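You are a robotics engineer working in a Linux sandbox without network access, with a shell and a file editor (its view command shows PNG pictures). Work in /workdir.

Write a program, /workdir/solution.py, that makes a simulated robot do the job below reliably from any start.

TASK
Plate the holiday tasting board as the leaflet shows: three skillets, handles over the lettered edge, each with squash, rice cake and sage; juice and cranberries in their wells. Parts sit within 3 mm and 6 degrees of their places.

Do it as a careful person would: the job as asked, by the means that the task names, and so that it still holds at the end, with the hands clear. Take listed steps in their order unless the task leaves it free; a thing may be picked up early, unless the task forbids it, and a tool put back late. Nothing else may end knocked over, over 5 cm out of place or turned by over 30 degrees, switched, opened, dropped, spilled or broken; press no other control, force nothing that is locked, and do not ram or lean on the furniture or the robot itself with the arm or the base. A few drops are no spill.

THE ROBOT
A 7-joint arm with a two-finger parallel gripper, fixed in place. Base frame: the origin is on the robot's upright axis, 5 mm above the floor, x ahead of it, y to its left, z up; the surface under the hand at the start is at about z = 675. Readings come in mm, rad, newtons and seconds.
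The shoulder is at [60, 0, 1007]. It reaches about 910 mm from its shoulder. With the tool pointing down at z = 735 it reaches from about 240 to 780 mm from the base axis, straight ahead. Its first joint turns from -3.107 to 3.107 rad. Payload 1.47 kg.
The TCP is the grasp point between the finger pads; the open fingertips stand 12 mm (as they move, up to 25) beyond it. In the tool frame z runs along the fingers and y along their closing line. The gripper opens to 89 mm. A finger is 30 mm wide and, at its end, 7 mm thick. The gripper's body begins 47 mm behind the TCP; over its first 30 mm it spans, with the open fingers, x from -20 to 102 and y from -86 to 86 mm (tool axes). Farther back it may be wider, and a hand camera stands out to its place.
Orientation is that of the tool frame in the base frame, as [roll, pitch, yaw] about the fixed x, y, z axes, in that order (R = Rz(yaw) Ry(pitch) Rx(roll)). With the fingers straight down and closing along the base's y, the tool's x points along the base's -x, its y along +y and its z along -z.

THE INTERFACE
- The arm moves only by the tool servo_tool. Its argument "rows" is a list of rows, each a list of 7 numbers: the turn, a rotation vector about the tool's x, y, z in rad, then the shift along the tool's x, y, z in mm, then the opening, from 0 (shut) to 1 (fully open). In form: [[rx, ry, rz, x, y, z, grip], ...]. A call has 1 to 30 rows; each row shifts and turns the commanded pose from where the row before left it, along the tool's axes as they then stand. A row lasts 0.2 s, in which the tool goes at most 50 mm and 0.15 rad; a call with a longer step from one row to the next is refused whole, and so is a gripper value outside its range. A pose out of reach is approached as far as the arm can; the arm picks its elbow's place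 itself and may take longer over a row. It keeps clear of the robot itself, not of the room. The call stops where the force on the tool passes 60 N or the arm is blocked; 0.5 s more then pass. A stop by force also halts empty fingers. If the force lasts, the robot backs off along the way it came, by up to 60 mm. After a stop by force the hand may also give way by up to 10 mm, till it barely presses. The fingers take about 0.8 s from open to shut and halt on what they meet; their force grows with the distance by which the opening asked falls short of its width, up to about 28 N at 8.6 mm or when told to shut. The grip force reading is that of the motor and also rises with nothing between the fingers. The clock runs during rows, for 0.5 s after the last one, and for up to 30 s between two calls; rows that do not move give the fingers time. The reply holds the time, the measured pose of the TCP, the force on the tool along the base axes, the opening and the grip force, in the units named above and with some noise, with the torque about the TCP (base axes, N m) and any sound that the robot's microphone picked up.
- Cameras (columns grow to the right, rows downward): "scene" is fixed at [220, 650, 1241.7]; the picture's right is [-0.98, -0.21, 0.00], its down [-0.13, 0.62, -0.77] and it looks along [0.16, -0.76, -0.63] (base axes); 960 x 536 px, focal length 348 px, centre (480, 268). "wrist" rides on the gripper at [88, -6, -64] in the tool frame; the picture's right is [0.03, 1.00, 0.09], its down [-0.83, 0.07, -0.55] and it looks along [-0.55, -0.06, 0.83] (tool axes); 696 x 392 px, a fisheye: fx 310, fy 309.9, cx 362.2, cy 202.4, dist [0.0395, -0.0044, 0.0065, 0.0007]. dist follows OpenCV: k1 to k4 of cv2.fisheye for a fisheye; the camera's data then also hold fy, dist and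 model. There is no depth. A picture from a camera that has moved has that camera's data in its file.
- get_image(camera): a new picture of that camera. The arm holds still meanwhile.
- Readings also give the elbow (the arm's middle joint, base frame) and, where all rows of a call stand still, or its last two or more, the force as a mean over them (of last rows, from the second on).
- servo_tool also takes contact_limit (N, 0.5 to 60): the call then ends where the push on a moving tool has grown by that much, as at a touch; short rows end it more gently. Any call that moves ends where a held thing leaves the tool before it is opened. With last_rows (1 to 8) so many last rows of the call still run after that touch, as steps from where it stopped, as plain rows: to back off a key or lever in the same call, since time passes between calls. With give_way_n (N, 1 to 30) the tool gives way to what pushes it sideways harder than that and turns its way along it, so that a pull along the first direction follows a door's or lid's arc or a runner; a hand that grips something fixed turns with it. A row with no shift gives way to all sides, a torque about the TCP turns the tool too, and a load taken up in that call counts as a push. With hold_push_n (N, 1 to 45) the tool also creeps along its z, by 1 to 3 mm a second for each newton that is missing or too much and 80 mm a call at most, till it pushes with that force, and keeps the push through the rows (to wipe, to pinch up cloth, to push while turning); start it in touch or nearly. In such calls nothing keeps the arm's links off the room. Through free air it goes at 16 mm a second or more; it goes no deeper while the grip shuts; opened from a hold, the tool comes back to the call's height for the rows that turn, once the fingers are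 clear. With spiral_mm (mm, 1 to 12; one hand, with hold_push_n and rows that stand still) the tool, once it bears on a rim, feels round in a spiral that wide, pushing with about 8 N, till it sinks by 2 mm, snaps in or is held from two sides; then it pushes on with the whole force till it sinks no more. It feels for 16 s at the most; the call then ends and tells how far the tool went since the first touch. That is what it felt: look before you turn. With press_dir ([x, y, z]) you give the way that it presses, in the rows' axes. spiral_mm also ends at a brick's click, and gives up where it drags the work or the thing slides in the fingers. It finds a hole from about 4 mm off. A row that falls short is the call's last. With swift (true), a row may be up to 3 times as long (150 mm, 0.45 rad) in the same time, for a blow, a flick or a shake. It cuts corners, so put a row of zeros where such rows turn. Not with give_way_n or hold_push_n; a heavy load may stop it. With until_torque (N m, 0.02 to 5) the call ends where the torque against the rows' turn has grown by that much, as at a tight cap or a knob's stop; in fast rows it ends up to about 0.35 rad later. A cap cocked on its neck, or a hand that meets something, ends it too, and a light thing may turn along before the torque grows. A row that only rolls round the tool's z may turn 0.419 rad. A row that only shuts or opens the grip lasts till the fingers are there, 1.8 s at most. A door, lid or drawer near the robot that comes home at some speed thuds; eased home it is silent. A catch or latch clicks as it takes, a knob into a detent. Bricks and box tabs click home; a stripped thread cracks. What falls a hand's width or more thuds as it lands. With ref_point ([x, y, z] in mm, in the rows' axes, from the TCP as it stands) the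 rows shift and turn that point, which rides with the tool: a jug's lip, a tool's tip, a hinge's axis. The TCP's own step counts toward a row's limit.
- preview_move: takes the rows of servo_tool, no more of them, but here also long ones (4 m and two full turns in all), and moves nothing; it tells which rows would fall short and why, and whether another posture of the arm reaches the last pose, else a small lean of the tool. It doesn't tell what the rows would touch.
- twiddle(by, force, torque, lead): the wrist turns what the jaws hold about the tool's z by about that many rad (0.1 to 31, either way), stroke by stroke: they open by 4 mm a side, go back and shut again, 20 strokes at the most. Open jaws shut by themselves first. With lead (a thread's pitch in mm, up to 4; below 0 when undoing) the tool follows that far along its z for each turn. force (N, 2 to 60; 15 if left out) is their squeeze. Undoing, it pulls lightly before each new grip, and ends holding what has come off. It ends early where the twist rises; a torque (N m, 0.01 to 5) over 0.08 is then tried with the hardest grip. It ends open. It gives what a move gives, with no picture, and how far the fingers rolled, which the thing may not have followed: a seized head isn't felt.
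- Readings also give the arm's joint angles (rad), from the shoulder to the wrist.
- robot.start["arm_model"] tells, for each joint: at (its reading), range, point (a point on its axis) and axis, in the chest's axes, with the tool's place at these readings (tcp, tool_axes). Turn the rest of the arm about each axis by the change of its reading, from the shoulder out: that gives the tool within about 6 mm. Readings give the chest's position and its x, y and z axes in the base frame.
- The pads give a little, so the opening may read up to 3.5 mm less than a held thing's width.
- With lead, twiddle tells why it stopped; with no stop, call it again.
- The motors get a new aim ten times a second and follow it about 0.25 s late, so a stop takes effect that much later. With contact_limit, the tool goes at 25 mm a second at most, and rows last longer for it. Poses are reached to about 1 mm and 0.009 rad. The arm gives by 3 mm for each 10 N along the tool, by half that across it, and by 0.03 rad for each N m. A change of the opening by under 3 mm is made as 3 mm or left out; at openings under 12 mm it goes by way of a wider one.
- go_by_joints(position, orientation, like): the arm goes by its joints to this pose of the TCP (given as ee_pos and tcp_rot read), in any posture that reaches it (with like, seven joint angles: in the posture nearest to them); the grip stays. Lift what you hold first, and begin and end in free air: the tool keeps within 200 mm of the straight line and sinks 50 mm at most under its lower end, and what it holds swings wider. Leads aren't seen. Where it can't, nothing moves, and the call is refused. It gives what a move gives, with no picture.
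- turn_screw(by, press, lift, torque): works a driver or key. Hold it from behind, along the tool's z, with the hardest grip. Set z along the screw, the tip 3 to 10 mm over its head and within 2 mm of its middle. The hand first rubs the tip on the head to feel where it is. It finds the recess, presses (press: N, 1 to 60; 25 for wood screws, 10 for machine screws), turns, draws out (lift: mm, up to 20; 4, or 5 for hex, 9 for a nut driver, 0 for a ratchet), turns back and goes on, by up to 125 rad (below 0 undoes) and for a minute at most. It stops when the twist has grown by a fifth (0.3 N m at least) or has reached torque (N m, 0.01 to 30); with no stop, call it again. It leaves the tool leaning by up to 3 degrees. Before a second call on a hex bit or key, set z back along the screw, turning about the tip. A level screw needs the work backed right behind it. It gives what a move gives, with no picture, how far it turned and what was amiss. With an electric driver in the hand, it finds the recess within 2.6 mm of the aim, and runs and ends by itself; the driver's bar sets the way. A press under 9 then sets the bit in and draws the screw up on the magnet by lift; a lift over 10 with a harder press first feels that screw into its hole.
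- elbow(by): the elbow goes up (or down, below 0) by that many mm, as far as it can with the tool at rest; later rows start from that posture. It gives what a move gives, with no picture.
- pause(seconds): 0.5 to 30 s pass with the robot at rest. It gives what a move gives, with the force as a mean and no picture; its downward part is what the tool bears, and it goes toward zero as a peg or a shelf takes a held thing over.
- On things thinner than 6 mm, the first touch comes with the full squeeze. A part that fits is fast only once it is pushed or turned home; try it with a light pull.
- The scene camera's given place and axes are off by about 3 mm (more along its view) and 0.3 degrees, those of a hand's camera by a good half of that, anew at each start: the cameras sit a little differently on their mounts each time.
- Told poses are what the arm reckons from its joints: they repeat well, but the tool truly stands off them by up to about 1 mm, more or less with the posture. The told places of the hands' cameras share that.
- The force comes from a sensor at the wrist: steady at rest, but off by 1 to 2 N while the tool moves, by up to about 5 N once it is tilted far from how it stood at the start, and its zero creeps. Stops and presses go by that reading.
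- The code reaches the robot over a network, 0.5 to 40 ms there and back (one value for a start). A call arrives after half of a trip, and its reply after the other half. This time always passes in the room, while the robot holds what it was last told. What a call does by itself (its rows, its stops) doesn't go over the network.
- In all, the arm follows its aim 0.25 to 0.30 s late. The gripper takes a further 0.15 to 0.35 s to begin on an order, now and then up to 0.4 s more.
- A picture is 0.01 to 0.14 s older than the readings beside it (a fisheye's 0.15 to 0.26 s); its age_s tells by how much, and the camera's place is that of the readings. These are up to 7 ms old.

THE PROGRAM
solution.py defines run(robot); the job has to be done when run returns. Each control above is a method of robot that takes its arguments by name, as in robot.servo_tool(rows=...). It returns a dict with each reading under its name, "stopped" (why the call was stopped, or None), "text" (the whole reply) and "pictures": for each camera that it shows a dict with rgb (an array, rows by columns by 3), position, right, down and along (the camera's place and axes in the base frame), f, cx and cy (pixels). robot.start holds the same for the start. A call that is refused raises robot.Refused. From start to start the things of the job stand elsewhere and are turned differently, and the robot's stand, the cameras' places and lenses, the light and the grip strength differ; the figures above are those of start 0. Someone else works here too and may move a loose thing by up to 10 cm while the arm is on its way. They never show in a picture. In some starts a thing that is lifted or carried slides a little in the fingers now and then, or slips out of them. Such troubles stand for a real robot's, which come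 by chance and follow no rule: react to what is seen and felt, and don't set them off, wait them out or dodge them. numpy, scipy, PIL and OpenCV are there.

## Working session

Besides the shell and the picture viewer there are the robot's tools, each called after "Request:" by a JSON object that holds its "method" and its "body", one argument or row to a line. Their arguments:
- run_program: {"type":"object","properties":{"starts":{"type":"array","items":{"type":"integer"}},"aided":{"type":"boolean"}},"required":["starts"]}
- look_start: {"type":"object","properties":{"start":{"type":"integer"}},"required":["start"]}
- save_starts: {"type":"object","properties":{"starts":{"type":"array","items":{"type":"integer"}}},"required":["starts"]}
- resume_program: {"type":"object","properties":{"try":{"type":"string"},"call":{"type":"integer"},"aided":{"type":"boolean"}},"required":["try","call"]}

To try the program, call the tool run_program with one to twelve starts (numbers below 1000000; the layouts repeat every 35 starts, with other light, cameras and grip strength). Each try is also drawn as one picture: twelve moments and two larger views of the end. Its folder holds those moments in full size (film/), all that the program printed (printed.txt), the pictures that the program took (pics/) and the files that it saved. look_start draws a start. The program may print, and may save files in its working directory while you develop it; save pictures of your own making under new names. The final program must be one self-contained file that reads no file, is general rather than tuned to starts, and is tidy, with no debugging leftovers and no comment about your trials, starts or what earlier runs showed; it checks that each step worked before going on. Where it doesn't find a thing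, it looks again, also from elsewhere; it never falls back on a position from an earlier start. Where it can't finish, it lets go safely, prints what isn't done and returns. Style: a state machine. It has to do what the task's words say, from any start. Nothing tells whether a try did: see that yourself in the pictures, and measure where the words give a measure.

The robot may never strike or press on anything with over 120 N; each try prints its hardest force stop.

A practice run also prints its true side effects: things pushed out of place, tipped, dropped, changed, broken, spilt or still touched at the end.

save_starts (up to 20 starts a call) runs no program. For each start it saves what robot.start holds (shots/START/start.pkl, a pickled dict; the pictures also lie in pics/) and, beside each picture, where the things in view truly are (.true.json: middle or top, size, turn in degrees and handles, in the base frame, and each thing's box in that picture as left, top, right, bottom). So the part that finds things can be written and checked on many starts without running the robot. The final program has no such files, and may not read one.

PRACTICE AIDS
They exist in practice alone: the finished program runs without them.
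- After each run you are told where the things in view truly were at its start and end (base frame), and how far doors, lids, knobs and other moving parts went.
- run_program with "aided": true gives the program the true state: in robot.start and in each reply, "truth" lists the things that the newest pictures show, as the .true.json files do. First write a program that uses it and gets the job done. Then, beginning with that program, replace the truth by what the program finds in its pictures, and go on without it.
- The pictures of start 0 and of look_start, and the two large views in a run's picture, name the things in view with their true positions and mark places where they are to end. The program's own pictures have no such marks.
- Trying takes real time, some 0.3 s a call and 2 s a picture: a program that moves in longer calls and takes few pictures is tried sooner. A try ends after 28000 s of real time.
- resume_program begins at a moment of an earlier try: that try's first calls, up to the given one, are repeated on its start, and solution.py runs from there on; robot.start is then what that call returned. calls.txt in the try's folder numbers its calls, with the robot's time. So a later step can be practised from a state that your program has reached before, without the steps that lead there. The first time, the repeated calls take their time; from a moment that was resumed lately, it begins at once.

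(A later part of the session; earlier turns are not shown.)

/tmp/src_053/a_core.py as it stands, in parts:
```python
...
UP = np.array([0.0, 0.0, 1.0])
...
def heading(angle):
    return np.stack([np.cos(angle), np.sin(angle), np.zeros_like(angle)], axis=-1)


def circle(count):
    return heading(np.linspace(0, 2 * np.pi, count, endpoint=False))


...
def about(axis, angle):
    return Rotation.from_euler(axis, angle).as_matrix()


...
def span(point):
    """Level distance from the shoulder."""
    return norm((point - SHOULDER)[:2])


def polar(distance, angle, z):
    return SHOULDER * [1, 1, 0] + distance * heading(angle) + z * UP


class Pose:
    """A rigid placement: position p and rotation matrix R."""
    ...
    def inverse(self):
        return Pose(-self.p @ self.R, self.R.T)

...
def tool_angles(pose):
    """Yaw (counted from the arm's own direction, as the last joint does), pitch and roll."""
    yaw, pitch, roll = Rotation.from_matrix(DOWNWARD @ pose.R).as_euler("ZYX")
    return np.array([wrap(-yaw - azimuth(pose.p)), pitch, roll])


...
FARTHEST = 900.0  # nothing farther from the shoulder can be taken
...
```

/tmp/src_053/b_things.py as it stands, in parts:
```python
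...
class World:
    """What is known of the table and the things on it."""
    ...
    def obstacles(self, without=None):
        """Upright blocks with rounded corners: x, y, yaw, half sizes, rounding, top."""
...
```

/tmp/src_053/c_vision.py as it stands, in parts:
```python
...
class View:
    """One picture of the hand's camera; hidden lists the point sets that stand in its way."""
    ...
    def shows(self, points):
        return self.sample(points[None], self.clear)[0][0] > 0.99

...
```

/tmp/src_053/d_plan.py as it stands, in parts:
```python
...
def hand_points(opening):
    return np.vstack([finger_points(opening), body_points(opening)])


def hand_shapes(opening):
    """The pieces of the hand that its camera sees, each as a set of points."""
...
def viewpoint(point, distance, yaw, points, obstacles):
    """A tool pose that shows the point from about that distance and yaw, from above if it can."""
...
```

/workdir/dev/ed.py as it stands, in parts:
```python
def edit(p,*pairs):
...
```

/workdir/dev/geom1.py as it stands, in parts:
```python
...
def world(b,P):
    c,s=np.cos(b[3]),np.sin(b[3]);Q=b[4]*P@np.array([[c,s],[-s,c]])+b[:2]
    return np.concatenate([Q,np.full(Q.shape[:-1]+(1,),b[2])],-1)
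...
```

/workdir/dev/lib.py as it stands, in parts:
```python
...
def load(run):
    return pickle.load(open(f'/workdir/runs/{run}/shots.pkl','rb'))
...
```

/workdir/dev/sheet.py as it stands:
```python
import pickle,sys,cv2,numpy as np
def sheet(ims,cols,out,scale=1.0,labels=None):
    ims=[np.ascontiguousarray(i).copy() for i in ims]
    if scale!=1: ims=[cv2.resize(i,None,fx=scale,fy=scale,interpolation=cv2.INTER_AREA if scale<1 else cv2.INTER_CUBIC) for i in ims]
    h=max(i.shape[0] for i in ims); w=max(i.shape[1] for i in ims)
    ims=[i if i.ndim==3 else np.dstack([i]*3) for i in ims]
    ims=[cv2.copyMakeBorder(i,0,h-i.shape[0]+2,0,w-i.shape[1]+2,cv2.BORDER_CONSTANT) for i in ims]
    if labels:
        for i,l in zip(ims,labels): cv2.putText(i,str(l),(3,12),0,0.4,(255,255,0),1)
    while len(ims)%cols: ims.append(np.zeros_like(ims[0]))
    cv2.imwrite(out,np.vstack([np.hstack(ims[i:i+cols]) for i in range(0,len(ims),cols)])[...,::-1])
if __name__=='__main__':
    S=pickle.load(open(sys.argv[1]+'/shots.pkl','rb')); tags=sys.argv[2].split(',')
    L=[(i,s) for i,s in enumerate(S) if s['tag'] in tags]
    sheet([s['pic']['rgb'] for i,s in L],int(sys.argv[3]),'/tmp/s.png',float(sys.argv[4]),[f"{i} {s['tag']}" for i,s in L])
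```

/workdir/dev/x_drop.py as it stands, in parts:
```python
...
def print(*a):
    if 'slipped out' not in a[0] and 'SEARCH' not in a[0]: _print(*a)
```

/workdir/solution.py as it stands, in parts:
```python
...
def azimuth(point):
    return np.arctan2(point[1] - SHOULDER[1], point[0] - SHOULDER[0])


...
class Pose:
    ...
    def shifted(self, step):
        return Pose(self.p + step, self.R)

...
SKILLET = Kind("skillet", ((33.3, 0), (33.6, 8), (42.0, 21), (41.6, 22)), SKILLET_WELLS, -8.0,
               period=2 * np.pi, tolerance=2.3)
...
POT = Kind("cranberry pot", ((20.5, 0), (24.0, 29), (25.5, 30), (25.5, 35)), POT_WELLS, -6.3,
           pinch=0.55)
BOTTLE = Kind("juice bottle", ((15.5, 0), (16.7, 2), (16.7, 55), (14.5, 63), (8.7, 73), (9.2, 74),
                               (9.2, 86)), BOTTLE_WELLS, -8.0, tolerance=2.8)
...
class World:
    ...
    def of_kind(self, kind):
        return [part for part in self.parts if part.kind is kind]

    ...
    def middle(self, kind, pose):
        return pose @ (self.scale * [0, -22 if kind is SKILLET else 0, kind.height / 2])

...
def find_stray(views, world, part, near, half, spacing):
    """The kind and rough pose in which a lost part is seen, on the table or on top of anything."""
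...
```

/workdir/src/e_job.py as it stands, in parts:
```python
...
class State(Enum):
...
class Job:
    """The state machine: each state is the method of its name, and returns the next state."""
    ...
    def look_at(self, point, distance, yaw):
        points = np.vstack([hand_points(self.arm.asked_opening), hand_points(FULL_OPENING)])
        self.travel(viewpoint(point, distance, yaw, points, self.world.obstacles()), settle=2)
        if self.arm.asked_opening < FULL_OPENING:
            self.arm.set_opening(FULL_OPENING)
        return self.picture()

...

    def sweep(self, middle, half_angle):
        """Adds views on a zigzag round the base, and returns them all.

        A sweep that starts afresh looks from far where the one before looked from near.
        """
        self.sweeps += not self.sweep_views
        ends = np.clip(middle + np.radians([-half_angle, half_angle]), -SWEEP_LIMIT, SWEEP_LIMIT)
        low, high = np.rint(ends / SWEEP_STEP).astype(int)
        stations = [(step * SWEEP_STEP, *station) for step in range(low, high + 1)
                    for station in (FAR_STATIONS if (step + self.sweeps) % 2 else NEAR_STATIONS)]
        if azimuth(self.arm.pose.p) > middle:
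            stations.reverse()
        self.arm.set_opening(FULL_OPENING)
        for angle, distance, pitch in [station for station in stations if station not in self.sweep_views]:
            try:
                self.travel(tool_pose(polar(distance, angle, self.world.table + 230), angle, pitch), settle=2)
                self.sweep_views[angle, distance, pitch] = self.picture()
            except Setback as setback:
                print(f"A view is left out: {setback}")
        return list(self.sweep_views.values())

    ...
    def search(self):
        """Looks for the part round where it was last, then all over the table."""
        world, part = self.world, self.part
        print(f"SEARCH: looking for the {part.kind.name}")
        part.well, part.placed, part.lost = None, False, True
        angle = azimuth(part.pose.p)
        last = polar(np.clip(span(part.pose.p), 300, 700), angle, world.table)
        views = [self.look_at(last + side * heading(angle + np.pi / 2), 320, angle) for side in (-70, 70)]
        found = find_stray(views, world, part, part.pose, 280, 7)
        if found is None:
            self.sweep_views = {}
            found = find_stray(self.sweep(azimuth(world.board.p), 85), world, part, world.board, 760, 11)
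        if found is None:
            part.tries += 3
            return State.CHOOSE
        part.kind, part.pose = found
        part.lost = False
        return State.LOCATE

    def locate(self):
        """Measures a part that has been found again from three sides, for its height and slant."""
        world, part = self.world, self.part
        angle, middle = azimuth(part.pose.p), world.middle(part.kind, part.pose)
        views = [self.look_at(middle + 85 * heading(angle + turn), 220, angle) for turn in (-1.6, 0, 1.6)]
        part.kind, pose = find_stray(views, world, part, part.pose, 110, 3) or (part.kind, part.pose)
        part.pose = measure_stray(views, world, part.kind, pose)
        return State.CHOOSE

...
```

```bash
cd /workdir/dev && cat ed.py && cat > t47.py <<'E'
"""share of reachable spots within 100 mm of the last place that the search views show whole"""
import json
from lib import *
j=json.load(open('/workdir/start0/pics/000_wrist.json')); j['rgb']=np.zeros((392,696,3),np.uint8)
v0=View(j,Pose(),[]); hand=Pose([530,-65.7,922],about('xyz',[3.142,0,3.141])); cam=hand.inverse()@v0.told
v=View(j,Pose(),[hand@h for h in hand_shapes(89)])
def cover(W,points,spots,dist,top):
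    n=np.zeros(len(spots)); ps=[]
    for p in points:
        try: T=viewpoint(p,dist,0.0,hand_points(89.0),W.obstacles())
        except Setback: ps.append('none'); continue
        v.pose=T@cam; ps.append('%.1f'%tool_angles(T)[1])
        n+=[v.shows(s+top*UP+33*circle(12)).all() for s in spots]
    return '%3.0f%% %s'%(100*(n>0).mean(),'/'.join(ps))
for table in (650,720,790):
    W=World(); W.table=table
    for d in (280,350,500,650,750,800,850,890):
        c=polar(d,0.0,table); spots=[s for r in (50,100) for s in c+r*circle(16) if 250<span(s)<890]
        last=polar(np.clip(d,300,700),0.0,table); new=polar(np.clip(d,300,FARTHEST-100),0.0,table)
        print(table,d,'old',cover(W,[last+s*heading(np.pi/2) for s in (-70,70)],spots,320,40),
              '| new',cover(W,[new+70*heading(t) for t in (-1.6,0.,1.6)],spots,320,40),'bottle',cover(W,[new+70*heading(t) for t in (-1.6,0.,1.6)],spots,320,95)[:4],
              '| locate',cover(W,[c+20*UP+85*heading(t) for t in (-1.6,0.,1.6)],[c],220,40))
E
python3 t47.py
```

```text
def edit(p,*pairs):
    p='/workdir/'+p; s=open(p).read()
    for a,b in pairs:
        if isinstance(a,tuple):
            i=s.index(a[0]); j=len(s) if a[1] is None else s.index(a[1],i); s=s[:i]+b+s[j:]
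        else:
            assert s.count(a)==1,(p,a,s.count(a)); s=s.replace(a,b)
    open(p,'w').write(s)
650 280 old 100% 0.1/0.1 | new 100% 0.1/0.1/0.1 bottle 100% | locate 100% 0.1/0.1/0.1
650 350 old  94% 0.1/0.1 | new 100% 0.1/0.3/0.1 bottle 100% | locate 100% 0.1/0.3/0.1
650 500 old  94% 0.3/0.3 | new 100% 0.3/0.3/0.3 bottle 100% | locate 100% 0.3/0.3/0.3
650 650 old  94% 0.3/0.3 | new 100% 0.3/0.3/0.3 bottle 100% | locate 100% 0.3/0.3/0.3
650 750 old  75% 0.3/0.3 | new 100% 0.3/0.3/0.3 bottle 100% | locate 100% 0.3/0.4/0.3
650 800 old  55% 0.3/0.3 | new 100% 0.3/0.4/0.3 bottle 100% | locate 100% 0.3/0.6/0.3
650 850 old  23% 0.3/0.3 | new 100% 0.3/0.4/0.3 bottle 100% | locate 100% 0.4/0.8/0.4
650 890 old  14% 0.3/0.3 | new 100% 0.3/0.4/0.3 bottle 100% | locate 100% 0.6/0.8/0.6
720 280 old 100% 0.1/0.1 | new 100% 0.1/0.3/0.1 bottle 100% | locate 100% 0.1/0.1/0.1
720 350 old  94% 0.3/0.3 | new 100% 0.3/0.3/0.3 bottle 100% | locate 100% 0.1/0.3/0.1
720 500 old  94% 0.3/0.3 | new 100% 0.3/0.3/0.3 bottle 100% | locate 100% 0.3/0.3/0.3
720 650 old  94% 0.3/0.3 | new 100% 0.3/0.3/0.3 bottle 100% | locate 100% 0.3/0.3/0.3
720 750 old  75% 0.3/0.3 | new 100% 0.3/0.4/0.3 bottle 100% | locate 100% 0.3/0.4/0.3
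720 800 old  55% 0.3/0.3 | new 100% 0.3/0.4/0.3 bottle 100% | locate 100% 0.3/0.6/0.3
720 850 old  23% 0.3/0.3 | new 100% 0.3/0.4/0.3 bottle 100% | locate 100% 0.4/0.8/0.4
720 890 old  14% 0.3/0.3 | new 100% 0.3/0.4/0.3 bottle 100% | locate 100% 0.6/0.8/0.6
790 280 old 100% 0.1/0.1 | new 100% 0.1/0.3/0.1 bottle 100% | locate 100% 0.1/0.3/0.1
790 350 old  94% 0.3/0.3 | new 100% 0.3/0.3/0.3 bottle 100% | locate 100% 0.3/0.3/0.3
790 500 old  94% 0.3/0.3 | new 100% 0.3/0.3/0.3 bottle 100% | locate 100% 0.3/0.3/0.3
790 650 old  94% 0.3/0.3 | new 100% 0.3/0.3/0.3 bottle 100% | locate 100% 0.3/0.3/0.3
790 750 old  75% 0.3/0.3 | new 100% 0.3/0.4/0.3 bottle 100% | locate 100% 0.3/0.4/0.3
790 800 old  55% 0.3/0.3 | new 100% 0.4/0.6/0.4 bottle 100% | locate 100% 0.3/0.6/0.3
790 850 old  23% 0.3/0.3 | new 100% 0.4/0.6/0.4 bottle 100% | locate 100% 0.4/0.8/0.4
790 890 old  14% 0.3/0.3 | new 100% 0.4/0.6/0.4 bottle 100% | locate 100% 0.6/0.8/0.6
```

```bash
cd /workdir/dev && python3 - <<'E'
from ed import edit
edit('src/e_job.py',
('''    def sweep(self, middle, half_angle):
''','''    def look_round(self, point, spread, distance):
        """Views from either side of the point and from beyond it."""
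        angle, views = azimuth(point), []
        for turn in (-1.6, 0, 1.6):
            try:
                views.append(self.look_at(point + spread * heading(angle + turn), distance, angle))
            except Setback as setback:
                print(f"A view is left out: {setback}")
        return views

    def sweep(self, middle, half_angle):
'''),
('''        angle = azimuth(part.pose.p)
        last = polar(np.clip(span(part.pose.p), 300, 700), angle, world.table)
        views = [self.look_at(last + side * heading(angle + np.pi / 2), 320, angle) for side in (-70, 70)]
        found = find_stray(views, world, part, part.pose, 280, 7)
''','''        last = polar(np.clip(span(part.pose.p), 300, FARTHEST - 100), azimuth(part.pose.p), world.table)
        found = find_stray(self.look_round(last, 70, 320), world, part, part.pose, 280, 7)
'''),
('''        angle, middle = azimuth(part.pose.p), world.middle(part.kind, part.pose)
        views = [self.look_at(middle + 85 * heading(angle + turn), 220, angle) for turn in (-1.6, 0, 1.6)]
''','''        views = self.look_round(world.middle(part.kind, part.pose), 85, 220)
'''))
E
cat ../build.sh; cat x_drop.py | head -30
cat > x_far.py <<'E'

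# experiment: the far parts are believed to stand 90 mm nearer than they do
_stock=Job.take_stock
def _take_stock(self):
    state=_stock(self)
    for kind in (SKILLET,POT,BOTTLE):
        part=max(self.world.of_kind(kind),key=lambda p:span(p.pose.p))
        print('X',kind.name,part.pose.p.round(),round(span(part.pose.p)))
        part.mislaid=True
    return state
Job.take_stock=_take_stock
_look=Job.look
def _look2(self):
    part=self.part
    if getattr(part,'mislaid',False):
        part.mislaid=False
        part.pose=part.pose.shifted(-90*heading(azimuth(part.pose.p)))
        return State.SEARCH
    return _look(self)
Job.look=_look2
_tasks=Job.tasks
Job.tasks=lambda self,kind,well:[] if kind.food else _tasks(self,kind,well)
E
cd .. && ./build.sh dev dev/x_far.py; tail -5 solution.py
```

```text
#!/bin/bash
cd /workdir
if [ "$1" = dev ]; then cat src/*.py dev/logwrap.py $2 > solution.py; else cat src/*.py > solution.py; fi
python -c "import solution" && wc -l solution.py; rm -rf __pycache__

# ---- practice experiment: let things fall at a random point of the carry
import random
_mv=Arm.move; CUR={}
def _carry(s):
    p=s.part; CUR['drop']=None
    if 'rng' not in CUR: CUR['rng']=random.Random(int(s.world.board.p[0]*1000)); CUR['done']=set()
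    if p not in CUR['done'] and CUR['rng'].random()<DROP_RATE.get(p.kind.name,0.3): CUR['drop']=CUR['rng'].random()
    CUR['done'].add(p)
    return _carry0(s)
_carry0=DevJob.carry; DevJob.carry=_carry
def _move(s,way,step=48.0,settle=0,touch=None):
    if CUR.get('drop') is None: return _mv(s,way,step,settle,touch)
    poses=s.divide(way,step)[:29]; k=int(CUR['drop']*min(len(poses),14)); CUR['drop']=None
    poses=(poses+poses[-1:]*3)[:k+3][:30]; rows=s.rows(poses)
    for r in rows[k:]: r[6]=min(1.0,(s.opening+10)/89)
    s.read(s.robot.servo_tool(rows=rows)); s.aim=poses[-1]; s.read(s.robot.pause(seconds=0.5)); s.set_opening(s.asked_opening); s.read(s.robot.pause(seconds=0.5))
    s.stopped='the held thing left the tool'; log('    DROP at',k,'of',len(way),s.pose.p); return False
Arm.move=_move
DROP_RATE={'squash':.45,'rice cake':.35,'sage':.35,'juice bottle':.45}
_print=print
def print(*a):
    if 'slipped out' not in a[0] and 'SEARCH' not in a[0]: _print(*a)
2138 solution.py
        return State.SEARCH
    return _look(self)
Job.look=_look2
_tasks=Job.tasks
Job.tasks=lambda self,kind,well:[] if kind.food else _tasks(self,kind,well)
```

```bash
cd /workdir && cat src/*.py dev/x_far.py > solution.py && python -c "import solution" && rm -rf __pycache__ && wc -l solution.py
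```

```text
2040 solution.py
```

Request:
{"method": "run_program", "body": {
  "starts": [13,18],
  "aided": true
}}

```text
start 13: the program ran to its end; ended at 541 s after 405 calls; force stops 0; side effects: none; picture: runs/055_start13/film.png
truly, at the start (base frame, mm): tasting board middle [439.0, -169.0, 765.0], turned -113.0 degrees; mini skillet middle [282.0, -407.0, 765.0], turned 110.0 degrees; small juice bottle middle [371.0, -728.0, 802.0], turned -15.0 degrees; squash slice middle [509.0, 150.0, 766.0], turned -175.0 degrees; rice cake middle [508.0, 249.0, 769.0], turned 0.0 degrees; sage tip middle [527.0, 313.0, 768.0], turned -62.0 degrees; mini skillet middle [405.0, -449.0, 765.0], turned -12.0 degrees; small juice bottle middle [298.0, -589.0, 802.0], turned 37.0 degrees; squash slice middle [588.0, 144.0, 766.0], turned 147.0 degrees; rice cake middle [581.0, 205.0, 769.0], turned 147.0 degrees; sage tip middle [622.0, 293.0, 768.0], turned -54.0 degrees; mini skillet middle [564.0, -462.0, 765.0], turned -23.0 degrees; small juice bottle middle [502.0, -578.0, 802.0], turned 79.0 degrees; squash slice middle [653.0, 117.0, 766.0], turned 26.0 degrees; rice cake middle [674.0, 187.0, 769.0], turned -48.0 degrees; sage tip middle [717.0, 272.0, 768.0], turned -46.0 degrees
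truly, at the end (base frame, mm): tasting board middle [439.0, -169.0, 765.0], turned -113.0 degrees; mini skillet middle [387.0, -146.0, 781.0], turned -114.0 degrees; small juice bottle middle [552.0, -64.0, 817.0], turned -8.0 degrees; squash slice middle [509.0, 150.0, 766.0], turned -175.0 degrees; rice cake middle [508.0, 249.0, 769.0], turned 0.0 degrees; sage tip middle [527.0, 313.0, 768.0], turned -62.0 degrees; mini skillet middle [432.0, -41.0, 781.0], turned -112.0 degrees; small juice bottle middle [497.0, -193.0, 817.0], turned 45.0 degrees; squash slice middle [588.0, 144.0, 766.0], turned 147.0 degrees; rice cake middle [581.0, 205.0, 769.0], turned 147.0 degrees; sage tip middle [622.0, 293.0, 768.0], turned -54.0 degrees; mini skillet middle [342.0, -254.0, 781.0], turned -113.0 degrees; small juice bottle middle [525.0, -128.0, 817.0], turned 87.0 degrees; squash slice middle [653.0, 117.0, 766.0], turned 26.0 degrees; rice cake middle [674.0, 187.0, 769.0], turned -48.0 degrees; sage tip middle [717.0, 272.0, 768.0], turned -46.0 degrees
X skillet [ 573. -438.  753.] 675
X cranberry pot [ 651. -608.  753.] 848
X juice bottle [ 371. -728.  753.] 792
GRASP: the skillet does not stay level when held by its handle
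SEARCH: looking for the skillet
GRASP: the skillet is not under the fingers
GRASP: the skillet has slipped out of the fingers
SEARCH: looking for the skillet
SEARCH: looking for the cranberry pot
SEARCH: looking for the juice bottle
Not done: squash 1, squash 2, squash 3, rice cake 1, rice cake 2, rice cake 3, sage 1, sage 2, sage 3

start 18: the program ran to its end; ended at 610 s after 471 calls; force stops 0; side effects: none; picture: runs/055_start18/film.png
truly, at the start (base frame, mm): tasting board middle [537.0, 112.0, 712.0], turned -2.0 degrees; mini skillet middle [386.0, -149.0, 712.0], turned 8.0 degrees; small juice bottle middle [471.0, -301.0, 744.0], turned 105.0 degrees; squash slice middle [395.0, 305.0, 713.0], turned 132.0 degrees; rice cake middle [384.0, 359.0, 715.0], turned 117.0 degrees; sage tip middle [385.0, 451.0, 715.0], turned -37.0 degrees; mini skillet middle [535.0, -134.0, 712.0], turned 30.0 degrees; small juice bottle middle [586.0, -304.0, 744.0], turned -87.0 degrees; squash slice middle [490.0, 335.0, 713.0], turned 0.0 degrees; rice cake middle [468.0, 400.0, 715.0], turned 103.0 degrees; sage tip middle [461.0, 469.0, 715.0], turned -29.0 degrees; mini skillet middle [672.0, -86.0, 712.0], turned -6.0 degrees; small juice bottle middle [435.0, -223.0, 744.0], turned -151.0 degrees; squash slice middle [560.0, 350.0, 713.0], turned -120.0 degrees; rice cake middle [549.0, 411.0, 715.0], turned 35.0 degrees; sage tip middle [538.0, 488.0, 715.0], turned -21.0 degrees
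truly, at the end (base frame, mm): tasting board middle [536.0, 112.0, 712.0], turned -2.0 degrees; mini skillet middle [434.0, 67.0, 726.0], turned -2.0 degrees; small juice bottle middle [478.0, 167.0, 757.0], turned 99.0 degrees; squash slice middle [395.0, 305.0, 713.0], turned 132.0 degrees; rice cake middle [384.0, 359.0, 715.0], turned 117.0 degrees; sage tip middle [385.0, 451.0, 715.0], turned -37.0 degrees; mini skillet middle [533.0, 62.0, 726.0], turned -4.0 degrees; small juice bottle middle [419.0, 171.0, 757.0], turned -89.0 degrees; squash slice middle [490.0, 335.0, 713.0], turned 0.0 degrees; rice cake middle [468.0, 400.0, 715.0], turned 103.0 degrees; sage tip middle [461.0, 469.0, 715.0], turned -29.0 degrees; mini skillet middle [633.0, 59.0, 726.0], turned -3.0 degrees; small juice bottle middle [539.0, 167.0, 757.0], turned -153.0 degrees; squash slice middle [560.0, 350.0, 713.0], turned -120.0 degrees; rice cake middle [549.0, 411.0, 715.0], turned 35.0 degrees; sage tip middle [538.0, 488.0, 715.0], turned -21.0 degrees
X skillet [670. -64. 700.] 614
X cranberry pot [ 732. -208.  700.] 704
X juice bottle [ 582. -302.  700.] 604
GRASP: the skillet does not stay level when held by its handle
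GRASP: the skillet has slipped out of the fingers
SEARCH: looking for the skillet
SEARCH: looking for the skillet
CARRY: the board is not where it was
SEARCH: looking for the cranberry pot
SEARCH: looking for the juice bottle
Not done: squash 1, squash 2, squash 3, rice cake 1, rice cake 2, rice cake 3, sage 1, sage 2, sage 3
```

```bash
cd /workdir && ./build.sh && rm -rf /tmp/src_056 && cp -r src /tmp/src_056 && diff solution.py runs/053_start290/solution.py
```

```text
2018 solution.py
1480,1489d1479
<     def look_round(self, point, spread, distance):
<         """Views from either side of the point and from beyond it."""
<         angle, views = azimuth(point), []
<         for turn in (-1.6, 0, 1.6):
<             try:
<                 views.append(self.look_at(point + spread * heading(angle + turn), distance, angle))
<             except Setback as setback:
<                 print(f"A view is left out: {setback}")
<         return views
< 
1686,1687c1676,1679
<         last = polar(np.clip(span(part.pose.p), 300, FARTHEST - 100), azimuth(part.pose.p), world.table)
<         found = find_stray(self.look_round(last, 70, 320), world, part, part.pose, 280, 7)
---
>         angle = azimuth(part.pose.p)
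>         last = polar(np.clip(span(part.pose.p), 300, 700), angle, world.table)
>         views = [self.look_at(last + side * heading(angle + np.pi / 2), 320, angle) for side in (-70, 70)]
>         found = find_stray(views, world, part, part.pose, 280, 7)
1701c1693,1694
<         views = self.look_round(world.middle(part.kind, part.pose), 85, 220)
---
>         angle, middle = azimuth(part.pose.p), world.middle(part.kind, part.pose)
>         views = [self.look_at(middle + 85 * heading(angle + turn), 220, angle) for turn in (-1.6, 0, 1.6)]
```

Request:
{"method": "run_program", "body": {
  "starts": [300,301,302,303,304,305,306,307,308,309]
}}

```text
start 300: the program ran to its end; ended at 886 s after 643 calls; force stops 0; side effects: none; picture: runs/056_start300/film.png
truly, at the start (base frame, mm): tasting board middle [468.0, -54.0, 705.0], turned -152.0 degrees; mini skillet middle [310.0, -364.0, 705.0], turned -27.0 degrees; small juice bottle middle [332.0, -520.0, 737.0], turned 111.0 degrees; squash slice middle [365.0, 169.0, 706.0], turned 53.0 degrees; rice cake middle [352.0, 253.0, 708.0], turned 162.0 degrees; sage tip middle [372.0, 304.0, 707.0], turned -56.0 degrees; mini skillet middle [482.0, -305.0, 705.0], turned -25.0 degrees; small juice bottle middle [397.0, -509.0, 737.0], turned 176.0 degrees; squash slice middle [429.0, 179.0, 706.0], turned 123.0 degrees; rice cake middle [426.0, 245.0, 708.0], turned 30.0 degrees; sage tip middle [446.0, 296.0, 707.0], turned -48.0 degrees; mini skillet middle [601.0, -370.0, 705.0], turned 1.0 degrees; small juice bottle middle [431.0, -418.0, 737.0], turned 121.0 degrees; squash slice middle [516.0, 177.0, 706.0], turned 19.0 degrees; rice cake middle [490.0, 230.0, 708.0],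 turned 138.0 degrees; sage tip middle [519.0, 289.0, 707.0], turned -40.0 degrees
truly, at the end (base frame, mm): tasting board middle [469.0, -54.0, 705.0], turned -152.0 degrees; mini skillet middle [531.0, 32.0, 719.0], turned -152.0 degrees; small juice bottle middle [544.0, -73.0, 751.0], turned 109.0 degrees; squash slice middle [541.0, 13.0, 720.0], turned 36.0 degrees; rice cake middle [540.0, 14.0, 738.0], turned 160.0 degrees; sage tip middle [540.0, 14.0, 757.0], turned 28.0 degrees; mini skillet middle [447.0, -13.0, 719.0], turned -152.0 degrees; small juice bottle middle [594.0, -45.0, 751.0], turned 173.0 degrees; squash slice middle [457.0, -31.0, 720.0], turned 121.0 degrees; rice cake middle [457.0, -31.0, 738.0], turned 29.0 degrees; sage tip middle [457.0, -30.0, 757.0], turned 28.0 degrees; mini skillet middle [363.0, -58.0, 719.0], turned -152.0 degrees; small juice bottle middle [493.0, -101.0, 751.0], turned 120.0 degrees; squash slice middle [372.0, -76.0, 720.0], turned 15.0 degrees; rice cake middle [373.0, -75.0, 738.0], turned 136.0 degrees; sage tip middle [372.0, -75.0, 757.0], turned 28.0 degrees
GRASP: the squash has slipped out of the fingers
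SEARCH: looking for the squash
The board is plated.

start 301: the program ran to its end; ended at 741 s after 553 calls; force stops 0; side effects: none; picture: runs/056_start301/film.png
truly, at the start (base frame, mm): tasting board middle [480.0, -103.0, 706.0], turned -114.0 degrees; mini skillet middle [321.0, 8.0, 706.0], turned -169.0 degrees; small juice bottle middle [380.0, -590.0, 737.0], turned -58.0 degrees; squash slice middle [476.0, 188.0, 707.0], turned -21.0 degrees; rice cake middle [479.0, 249.0, 709.0], turned -166.0 degrees; sage tip middle [496.0, 311.0, 708.0], turned -55.0 degrees; mini skillet middle [377.0, -376.0, 706.0], turned -2.0 degrees; small juice bottle middle [272.0, -339.0, 737.0], turned -135.0 degrees; squash slice middle [570.0, 183.0, 707.0], turned 53.0 degrees; rice cake middle [553.0, 255.0, 709.0], turned -61.0 degrees; sage tip middle [577.0, 305.0, 708.0], turned -47.0 degrees; mini skillet middle [551.0, -450.0, 706.0], turned 49.0 degrees; small juice bottle middle [576.0, -592.0, 737.0], turned 127.0 degrees; squash slice middle [655.0, 147.0, 707.0], turned -158.0 degrees; rice cake middle [634.0, 233.0, 709.0], turned 76.0 degrees; sage tip middle [658.0, 299.0, 708.0], turned -39.0 degrees
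truly, at the end (base frame, mm): tasting board middle [481.0, -103.0, 706.0], turned -114.0 degrees; mini skillet middle [435.0, -81.0, 720.0], turned -114.0 degrees; small juice bottle middle [558.0, -70.0, 751.0], turned -52.0 degrees; squash slice middle [498.0, 4.0, 721.0], turned -75.0 degrees; rice cake middle [498.0, 4.0, 738.0], turned -175.0 degrees; sage tip middle [498.0, 3.0, 758.0], turned -115.0 degrees; mini skillet middle [478.0, 13.0, 720.0], turned -114.0 degrees; small juice bottle middle [533.0, -126.0, 751.0], turned -130.0 degrees; squash slice middle [455.0, -91.0, 721.0], turned 44.0 degrees; rice cake middle [455.0, -91.0, 738.0], turned -71.0 degrees; sage tip middle [455.0, -91.0, 758.0], turned -114.0 degrees; mini skillet middle [392.0, -176.0, 720.0], turned -114.0 degrees; small juice bottle middle [584.0, -13.0, 751.0], turned 132.0 degrees; squash slice middle [413.0, -185.0, 721.0], turned -167.0 degrees; rice cake middle [412.0, -185.0, 738.0], turned 67.0 degrees; sage tip middle [412.0, -186.0, 758.0], turned -115.0 degrees
GRASP: the rice cake did not get there: stopped in row 1: the held thing left the tool; the commanded pose is now the measured one
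The board is plated.

start 302: the program ran to its end; ended at 848 s after 606 calls; force stops 0; side effects: none; picture: runs/056_start302/film.png
truly, at the start (base frame, mm): tasting board middle [444.0, -49.0, 760.0], turned 68.0 degrees; mini skillet middle [343.0, -292.0, 760.0], turned 88.0 degrees; small juice bottle middle [392.0, -464.0, 788.0], turned 108.0 degrees; squash slice middle [457.0, 235.0, 761.0], turned 92.0 degrees; rice cake middle [478.0, 303.0, 763.0], turned 91.0 degrees; sage tip middle [475.0, 378.0, 763.0], turned -63.0 degrees; mini skillet middle [505.0, -352.0, 760.0], turned 45.0 degrees; small juice bottle middle [306.0, -414.0, 788.0], turned -168.0 degrees; squash slice middle [523.0, 233.0, 761.0], turned -7.0 degrees; rice cake middle [551.0, 298.0, 763.0], turned -115.0 degrees; sage tip middle [557.0, 359.0, 763.0], turned -55.0 degrees; mini skillet middle [713.0, -348.0, 760.0], turned 72.0 degrees; small juice bottle middle [513.0, -443.0, 788.0], turned -26.0 degrees; squash slice middle [590.0, 185.0, 761.0], turned -53.0 degrees; rice cake middle [634.0, 255.0, 763.0], turned 5.0 degrees; sage tip middle [640.0, 340.0, 763.0], turned -47.0 degrees
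truly, at the end (base frame, mm): tasting board middle [443.0, -49.0, 760.0], turned 68.0 degrees; mini skillet middle [493.0, -66.0, 772.0], turned 75.0 degrees; small juice bottle middle [365.0, -86.0, 800.0], turned 116.0 degrees; squash slice middle [430.0, -159.0, 773.0], turned 85.0 degrees; rice cake middle [429.0, -159.0, 789.0], turned 84.0 degrees; sage tip middle [430.0, -159.0, 806.0], turned -112.0 degrees; mini skillet middle [450.0, -168.0, 772.0], turned 68.0 degrees; small juice bottle middle [389.0, -26.0, 800.0], turned -160.0 degrees; squash slice middle [470.0, -61.0, 773.0], turned -14.0 degrees; rice cake middle [471.0, -60.0, 789.0], turned -123.0 degrees; sage tip middle [471.0, -61.0, 806.0], turned -112.0 degrees; mini skillet middle [532.0, 30.0, 772.0], turned 69.0 degrees; small juice bottle middle [341.0, -146.0, 800.0], turned -18.0 degrees; squash slice middle [511.0, 40.0, 773.0], turned -60.0 degrees; rice cake middle [512.0, 39.0, 789.0], turned -1.0 degrees; sage tip middle [512.0, 39.0, 806.0], turned -112.0 degrees
GRASP: the skillet does not stay level when held by its handle
CARRY: the skillet has slipped out of the fingers
SEARCH: looking for the skillet
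CARRY: the skillet has slipped out of the fingers
SEARCH: looking for the skillet
CARRY: the skillet has slipped out of the fingers
SEARCH: looking for the skillet
The board is plated.

start 303: the program ran to its end; ended at 711 s after 555 calls; force stops 0; side effects: none; picture: runs/056_start303/film.png
truly, at the start (base frame, mm): tasting board middle [569.0, 43.0, 747.0], turned -177.0 degrees; mini skillet middle [448.0, -226.0, 747.0], turned -95.0 degrees; small juice bottle middle [640.0, -452.0, 776.0], turned 165.0 degrees; squash slice middle [463.0, 265.0, 748.0], turned -144.0 degrees; rice cake middle [427.0, 322.0, 750.0], turned 176.0 degrees; sage tip middle [418.0, 394.0, 749.0], turned -36.0 degrees; mini skillet middle [613.0, -229.0, 747.0], turned 17.0 degrees; small juice bottle middle [675.0, -333.0, 776.0], turned -13.0 degrees; squash slice middle [523.0, 266.0, 748.0], turned 160.0 degrees; rice cake middle [515.0, 341.0, 750.0], turned -10.0 degrees; sage tip middle [490.0, 413.0, 749.0], turned -28.0 degrees; mini skillet middle [702.0, -176.0, 747.0], turned 24.0 degrees; small juice bottle middle [526.0, -84.0, 776.0], turned 31.0 degrees; squash slice middle [587.0, 297.0, 748.0], turned -30.0 degrees; rice cake middle [577.0, 380.0, 750.0], turned 93.0 degrees; sage tip middle [562.0, 431.0, 749.0], turned -20.0 degrees
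truly, at the end (base frame, mm): tasting board middle [569.0, 43.0, 747.0], turned -177.0 degrees; mini skillet middle [669.0, 97.0, 760.0], turned -177.0 degrees; small juice bottle middle [693.0, -6.0, 789.0], turned 168.0 degrees; squash slice middle [669.0, 75.0, 761.0], turned 172.0 degrees; rice cake middle [669.0, 74.0, 777.0], turned 164.0 degrees; sage tip middle [669.0, 76.0, 795.0], turned 3.0 degrees; mini skillet middle [568.0, 93.0, 760.0], turned -178.0 degrees; small juice bottle middle [632.0, -10.0, 789.0], turned -9.0 degrees; squash slice middle [569.0, 71.0, 761.0], turned 162.0 degrees; rice cake middle [569.0, 70.0, 777.0], turned -24.0 degrees; sage tip middle [569.0, 70.0, 795.0], turned 3.0 degrees; mini skillet middle [467.0, 89.0, 760.0], turned -178.0 degrees; small juice bottle middle [572.0, -12.0, 789.0], turned 34.0 degrees; squash slice middle [468.0, 67.0, 761.0], turned -27.0 degrees; rice cake middle [468.0, 66.0, 777.0], turned 81.0 degrees; sage tip middle [469.0, 67.0, 795.0], turned 3.0 degrees
The board is plated.

start 304: the program ran to its end; ended at 790 s after 611 calls; force stops 0; side effects: none; picture: runs/056_start304/film.png
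truly, at the start (base frame, mm): tasting board middle [426.0, -76.0, 842.0], turned 168.0 degrees; mini skillet middle [296.0, -465.0, 842.0], turned -177.0 degrees; small juice bottle middle [596.0, -537.0, 879.0], turned 12.0 degrees; squash slice middle [431.0, 135.0, 843.0], turned -106.0 degrees; rice cake middle [408.0, 201.0, 845.0], turned 98.0 degrees; sage tip middle [405.0, 294.0, 844.0], turned -46.0 degrees; mini skillet middle [449.0, -346.0, 842.0], turned 14.0 degrees; small juice bottle middle [587.0, -391.0, 879.0], turned -120.0 degrees; squash slice middle [508.0, 133.0, 843.0], turned -155.0 degrees; rice cake middle [488.0, 219.0, 845.0], turned 10.0 degrees; sage tip middle [497.0, 301.0, 844.0], turned -38.0 degrees; mini skillet middle [802.0, -374.0, 842.0], turned 85.0 degrees; small juice bottle middle [587.0, -323.0, 879.0], turned -32.0 degrees; squash slice middle [603.0, 122.0, 843.0], turned 89.0 degrees; rice cake middle [608.0, 232.0, 845.0], turned -140.0 degrees; sage tip middle [589.0, 307.0, 844.0], turned -30.0 degrees
truly, at the end (base frame, mm): tasting board middle [426.0, -76.0, 842.0], turned 168.0 degrees; mini skillet middle [552.0, -45.0, 858.0], turned 168.0 degrees; small juice bottle middle [548.0, -166.0, 895.0], turned 15.0 degrees; squash slice middle [322.0, -19.0, 859.0], turned -132.0 degrees; rice cake middle [546.0, -69.0, 880.0], turned 86.0 degrees; sage tip middle [545.0, -69.0, 902.0], turned -12.0 degrees; mini skillet middle [438.0, -21.0, 858.0], turned 167.0 degrees; small juice bottle middle [481.0, -151.0, 895.0], turned -117.0 degrees; squash slice middle [546.0, -69.0, 859.0], turned -153.0 degrees; rice cake middle [434.0, -45.0, 880.0], turned -3.0 degrees; sage tip middle [434.0, -45.0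, 902.0], turned -12.0 degrees; mini skillet middle [327.0, 4.0, 858.0], turned 168.0 degrees; small juice bottle middle [414.0, -137.0, 895.0], turned -30.0 degrees; squash slice middle [433.0, -44.0, 859.0], turned 76.0 degrees; rice cake middle [321.0, -20.0, 880.0], turned -153.0 degrees; sage tip middle [322.0, -21.0, 902.0], turned -13.0 degrees
GRASP: the squash is not under the fingers
LOOK: the hand did not get there: it fell short
GRASP: the cranberry pot has slipped out of the fingers
SEARCH: looking for the cranberry pot
GRASP: the cranberry pot has slipped out of the fingers
SEARCH: looking for the cranberry pot
The board is plated.

start 305: the program ran to its end; ended at 738 s after 537 calls; force stops 0; side effects: none; picture: runs/056_start305/film.png
truly, at the start (base frame, mm): tasting board middle [498.0, -67.0, 722.0], turned -90.0 degrees; mini skillet middle [334.0, -359.0, 722.0], turned -3.0 degrees; small juice bottle middle [398.0, -476.0, 755.0], turned 98.0 degrees; squash slice middle [381.0, 188.0, 723.0], turned -10.0 degrees; rice cake middle [369.0, 279.0, 725.0], turned -106.0 degrees; sage tip middle [375.0, 332.0, 724.0], turned -47.0 degrees; mini skillet middle [453.0, -327.0, 722.0], turned -11.0 degrees; small juice bottle middle [361.0, -552.0, 755.0], turned -141.0 degrees; squash slice middle [451.0, 172.0, 723.0], turned -66.0 degrees; rice cake middle [471.0, 243.0, 725.0], turned -153.0 degrees; sage tip middle [467.0, 337.0, 724.0], turned -39.0 degrees; mini skillet middle [571.0, -372.0, 722.0], turned -6.0 degrees; small juice bottle middle [425.0, -581.0, 755.0], turned -87.0 degrees; squash slice middle [543.0, 188.0, 723.0], turned -71.0 degrees; rice cake middle [545.0, 284.0, 725.0], turned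 -107.0 degrees; sage tip middle [560.0, 343.0, 724.0], turned -31.0 degrees
truly, at the end (base frame, mm): tasting board middle [498.0, -67.0, 722.0], turned -90.0 degrees; mini skillet middle [446.0, 39.0, 736.0], turned -90.0 degrees; small juice bottle middle [556.0, -67.0, 769.0], turned 99.0 degrees; squash slice middle [468.0, 39.0, 737.0], turned -9.0 degrees; rice cake middle [468.0, 39.0, 756.0], turned -106.0 degrees; sage tip middle [469.0, 38.0, 776.0], turned -90.0 degrees; mini skillet middle [447.0, -67.0, 736.0], turned -90.0 degrees; small juice bottle middle [555.0, -4.0, 769.0], turned -141.0 degrees; squash slice middle [470.0, -67.0, 737.0], turned -66.0 degrees; rice cake middle [470.0, -67.0, 756.0], turned -153.0 degrees; sage tip middle [470.0, -67.0, 776.0], turned -90.0 degrees; mini skillet middle [448.0, -173.0, 736.0], turned -90.0 degrees; small juice bottle middle [556.0, 60.0, 769.0], turned -87.0 degrees; squash slice middle [470.0, -172.0, 737.0], turned -71.0 degrees; rice cake middle [471.0, -173.0, 756.0], turned -106.0 degrees; sage tip middle [471.0, -173.0, 776.0], turned -90.0 degrees
The board is plated.

start 306: the program ran to its end; ended at 810 s after 566 calls; force stops 0; side effects: none; picture: runs/056_start306/film.png
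truly, at the start (base frame, mm): tasting board middle [444.0, 229.0, 817.0], turned -38.0 degrees; mini skillet middle [397.0, 6.0, 817.0], turned 31.0 degrees; small juice bottle middle [578.0, -137.0, 852.0], turned 151.0 degrees; squash slice middle [112.0, 360.0, 818.0], turned 67.0 degrees; rice cake middle [70.0, 453.0, 820.0], turned -180.0 degrees; sage tip middle [13.0, 498.0, 819.0], turned -6.0 degrees; mini skillet middle [605.0, -4.0, 817.0], turned 76.0 degrees; small juice bottle middle [485.0, -77.0, 852.0], turned -133.0 degrees; squash slice middle [209.0, 449.0, 818.0], turned 64.0 degrees; rice cake middle [126.0, 495.0, 820.0], turned -69.0 degrees; sage tip middle [79.0, 562.0, 819.0], turned 2.0 degrees; mini skillet middle [815.0, 293.0, 817.0], turned 150.0 degrees; small juice bottle middle [691.0, -83.0, 852.0], turned -63.0 degrees; squash slice middle [258.0, 520.0, 818.0], turned 156.0 degrees; rice cake middle [209.0, 558.0, 820.0], turned -44.0 degrees; sage tip middle [144.0, 627.0, 819.0], turned 10.0 degrees
truly, at the end (base frame, mm): tasting board middle [444.0, 232.0, 817.0], turned -38.0 degrees; mini skillet middle [326.0, 257.0, 832.0], turned -38.0 degrees; small juice bottle middle [429.0, 319.0, 868.0], turned 157.0 degrees; squash slice middle [341.0, 276.0, 833.0], turned 58.0 degrees; rice cake middle [341.0, 275.0, 853.0], turned 172.0 degrees; sage tip middle [341.0, 275.0, 875.0], turned -37.0 degrees; mini skillet middle [410.0, 193.0, 832.0], turned -41.0 degrees; small juice bottle middle [480.0, 279.0, 868.0], turned -126.0 degrees; squash slice middle [425.0, 210.0, 833.0], turned 72.0 degrees; rice cake middle [426.0, 209.0, 853.0], turned -77.0 degrees; sage tip middle [426.0, 210.0, 875.0], turned -38.0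 degrees; mini skillet middle [496.0, 123.0, 832.0], turned -38.0 degrees; small juice bottle middle [378.0, 359.0, 868.0], turned -57.0 degrees; squash slice middle [510.0, 144.0, 833.0], turned 118.0 degrees; rice cake middle [511.0, 143.0, 853.0], turned -50.0 degrees; sage tip middle [511.0, 142.0, 875.0], turned -38.0 degrees
The board is plated.

start 307: the program ran to its end; ended at 733 s after 551 calls; force stops 0; side effects: none; picture: runs/056_start307/film.png
truly, at the start (base frame, mm): tasting board middle [508.0, -18.0, 701.0], turned -95.0 degrees; mini skillet middle [331.0, -373.0, 701.0], turned -171.0 degrees; small juice bottle middle [373.0, -75.0, 733.0], turned -5.0 degrees; squash slice middle [427.0, 248.0, 702.0], turned -37.0 degrees; rice cake middle [423.0, 340.0, 704.0], turned 15.0 degrees; sage tip middle [457.0, 417.0, 703.0], turned -60.0 degrees; mini skillet middle [460.0, -276.0, 701.0], turned 159.0 degrees; small juice bottle middle [442.0, -409.0, 733.0], turned -41.0 degrees; squash slice middle [496.0, 233.0, 702.0], turned 23.0 degrees; rice cake middle [527.0, 350.0, 704.0], turned -100.0 degrees; sage tip middle [535.0, 402.0, 703.0], turned -52.0 degrees; mini skillet middle [579.0, -268.0, 701.0], turned 1.0 degrees; small juice bottle middle [358.0, -261.0, 733.0], turned 156.0 degrees; squash slice middle [558.0, 236.0, 702.0], turned 27.0 degrees; rice cake middle [589.0, 310.0, 704.0], turned 30.0 degrees; sage tip middle [613.0, 388.0, 703.0], turned -44.0 degrees
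truly, at the end (base frame, mm): tasting board middle [509.0, -18.0, 701.0], turned -95.0 degrees; mini skillet middle [470.0, 88.0, 715.0], turned -96.0 degrees; small juice bottle middle [570.0, 38.0, 747.0], turned 5.0 degrees; squash slice middle [491.0, 85.0, 716.0], turned -42.0 degrees; rice cake middle [491.0, 85.0, 734.0], turned 10.0 degrees; sage tip middle [491.0, 85.0, 753.0], turned -96.0 degrees; mini skillet middle [460.0, -12.0, 715.0], turned -95.0 degrees; small juice bottle middle [576.0, 98.0, 747.0], turned -32.0 degrees; squash slice middle [482.0, -15.0, 716.0], turned 18.0 degrees; rice cake middle [482.0, -15.0, 734.0], turned -106.0 degrees; sage tip middle [481.0, -15.0, 753.0], turned -96.0 degrees; mini skillet middle [450.0, -113.0, 715.0], turned -95.0 degrees; small juice bottle middle [564.0, -22.0, 747.0], turned 165.0 degrees; squash slice middle [472.0, -115.0, 716.0], turned 21.0 degrees; rice cake middle [471.0, -115.0, 734.0], turned 24.0 degrees; sage tip middle [472.0, -116.0, 753.0], turned -95.0 degrees
The board is plated.

start 308: the program ran to its end; ended at 766 s after 516 calls; force stops 0; side effects: none; picture: runs/056_start308/film.png
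truly, at the start (base frame, mm): tasting board middle [495.0, -53.0, 763.0], turned -81.0 degrees; mini skillet middle [281.0, -213.0, 763.0], turned 167.0 degrees; small juice bottle middle [538.0, -313.0, 799.0], turned 88.0 degrees; squash slice middle [448.0, 300.0, 763.0], turned 165.0 degrees; rice cake middle [440.0, 382.0, 766.0], turned 77.0 degrees; sage tip middle [481.0, 441.0, 765.0], turned -65.0 degrees; mini skillet middle [596.0, -528.0, 763.0], turned -28.0 degrees; small juice bottle middle [231.0, -452.0, 799.0], turned -34.0 degrees; squash slice middle [520.0, 268.0, 763.0], turned 3.0 degrees; rice cake middle [556.0, 331.0, 766.0], turned 84.0 degrees; sage tip middle [573.0, 417.0, 765.0], turned -57.0 degrees; mini skillet middle [406.0, -521.0, 763.0], turned -158.0 degrees; small juice bottle middle [309.0, -368.0, 799.0], turned -18.0 degrees; squash slice middle [606.0, 234.0, 763.0], turned -118.0 degrees; rice cake middle [628.0, 314.0, 766.0], turned -171.0 degrees; sage tip middle [665.0, 392.0, 765.0], turned -49.0 degrees
truly, at the end (base frame, mm): tasting board middle [495.0, -53.0, 763.0], turned -81.0 degrees; mini skillet middle [420.0, 50.0, 778.0], turned -80.0 degrees; small juice bottle middle [535.0, 92.0, 815.0], turned 98.0 degrees; squash slice middle [446.0, 54.0, 780.0], turned 160.0 degrees; rice cake middle [446.0, 54.0, 800.0], turned 72.0 degrees; sage tip middle [445.0, 54.0, 822.0], turned -81.0 degrees; mini skillet middle [440.0, -64.0, 778.0], turned -80.0 degrees; small juice bottle middle [546.0, 24.0, 815.0], turned -25.0 degrees; squash slice middle [465.0, -59.0, 780.0], turned -3.0 degrees; rice cake middle [464.0, -59.0, 800.0], turned 78.0 degrees; sage tip middle [465.0, -59.0, 822.0], turned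 -80.0 degrees; mini skillet middle [460.0, -175.0, 778.0], turned -80.0 degrees; small juice bottle middle [557.0, -44.0, 815.0], turned -8.0 degrees; squash slice middle [484.0, -171.0, 780.0], turned -108.0 degrees; rice cake middle [484.0, -171.0, 800.0], turned -176.0 degrees; sage tip middle [484.0, -172.0, 822.0], turned -81.0 degrees
GRASP: the skillet does not stay level when held by its handle
GRASP: the rice cake did not get there: stopped in row 1: the held thing left the tool; the commanded pose is now the measured one
The board is plated.

start 309: the program ran to its end; ended at 725 s after 526 calls; force stops 0; side effects: none; picture: runs/056_start309/film.png
truly, at the start (base frame, mm): tasting board middle [559.0, -51.0, 681.0], turned -20.0 degrees; mini skillet middle [365.0, -326.0, 681.0], turned 163.0 degrees; small juice bottle middle [354.0, -452.0, 710.0], turned -71.0 degrees; squash slice middle [571.0, 127.0, 682.0], turned -88.0 degrees; rice cake middle [562.0, 205.0, 683.0], turned -146.0 degrees; sage tip middle [613.0, 268.0, 683.0], turned -72.0 degrees; mini skillet middle [541.0, -284.0, 681.0], turned -100.0 degrees; small juice bottle middle [631.0, -507.0, 710.0], turned -120.0 degrees; squash slice middle [627.0, 94.0, 682.0], turned -153.0 degrees; rice cake middle [664.0, 167.0, 683.0], turned -142.0 degrees; sage tip middle [681.0, 241.0, 683.0], turned -64.0 degrees; mini skillet middle [656.0, -600.0, 681.0], turned 84.0 degrees; small juice bottle middle [497.0, -453.0, 710.0], turned -177.0 degrees; squash slice middle [708.0, 94.0, 682.0], turned 8.0 degrees; rice cake middle [724.0, 158.0, 683.0], turned -91.0 degrees; sage tip middle [749.0, 213.0, 683.0], turned -56.0 degrees
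truly, at the end (base frame, mm): tasting board middle [560.0, -51.0, 681.0], turned -20.0 degrees; mini skillet middle [541.0, -98.0, 693.0], turned -20.0 degrees; small juice bottle middle [581.0, 4.0, 722.0], turned -62.0 degrees; squash slice middle [452.0, -41.0, 694.0], turned -33.0 degrees; rice cake middle [452.0, -42.0, 710.0], turned -151.0 degrees; sage tip middle [452.0, -41.0, 728.0], turned -20.0 degrees; mini skillet middle [444.0, -62.0, 693.0], turned -20.0 degrees; small juice bottle middle [461.0, 47.0, 722.0], turned -112.0 degrees; squash slice middle [549.0, -77.0, 694.0], turned -159.0 degrees; rice cake middle [550.0, -77.0, 710.0], turned -147.0 degrees; sage tip middle [550.0, -78.0, 728.0], turned -20.0 degrees; mini skillet middle [641.0, -137.0, 693.0], turned -19.0 degrees; small juice bottle middle [521.0, 25.0, 722.0], turned -167.0 degrees; squash slice middle [648.0, -114.0, 694.0], turned 18.0 degrees; rice cake middle [649.0, -115.0, 710.0], turned -96.0 degrees; sage tip middle [649.0, -115.0, 728.0], turned -21.0 degrees
The board is plated.
```

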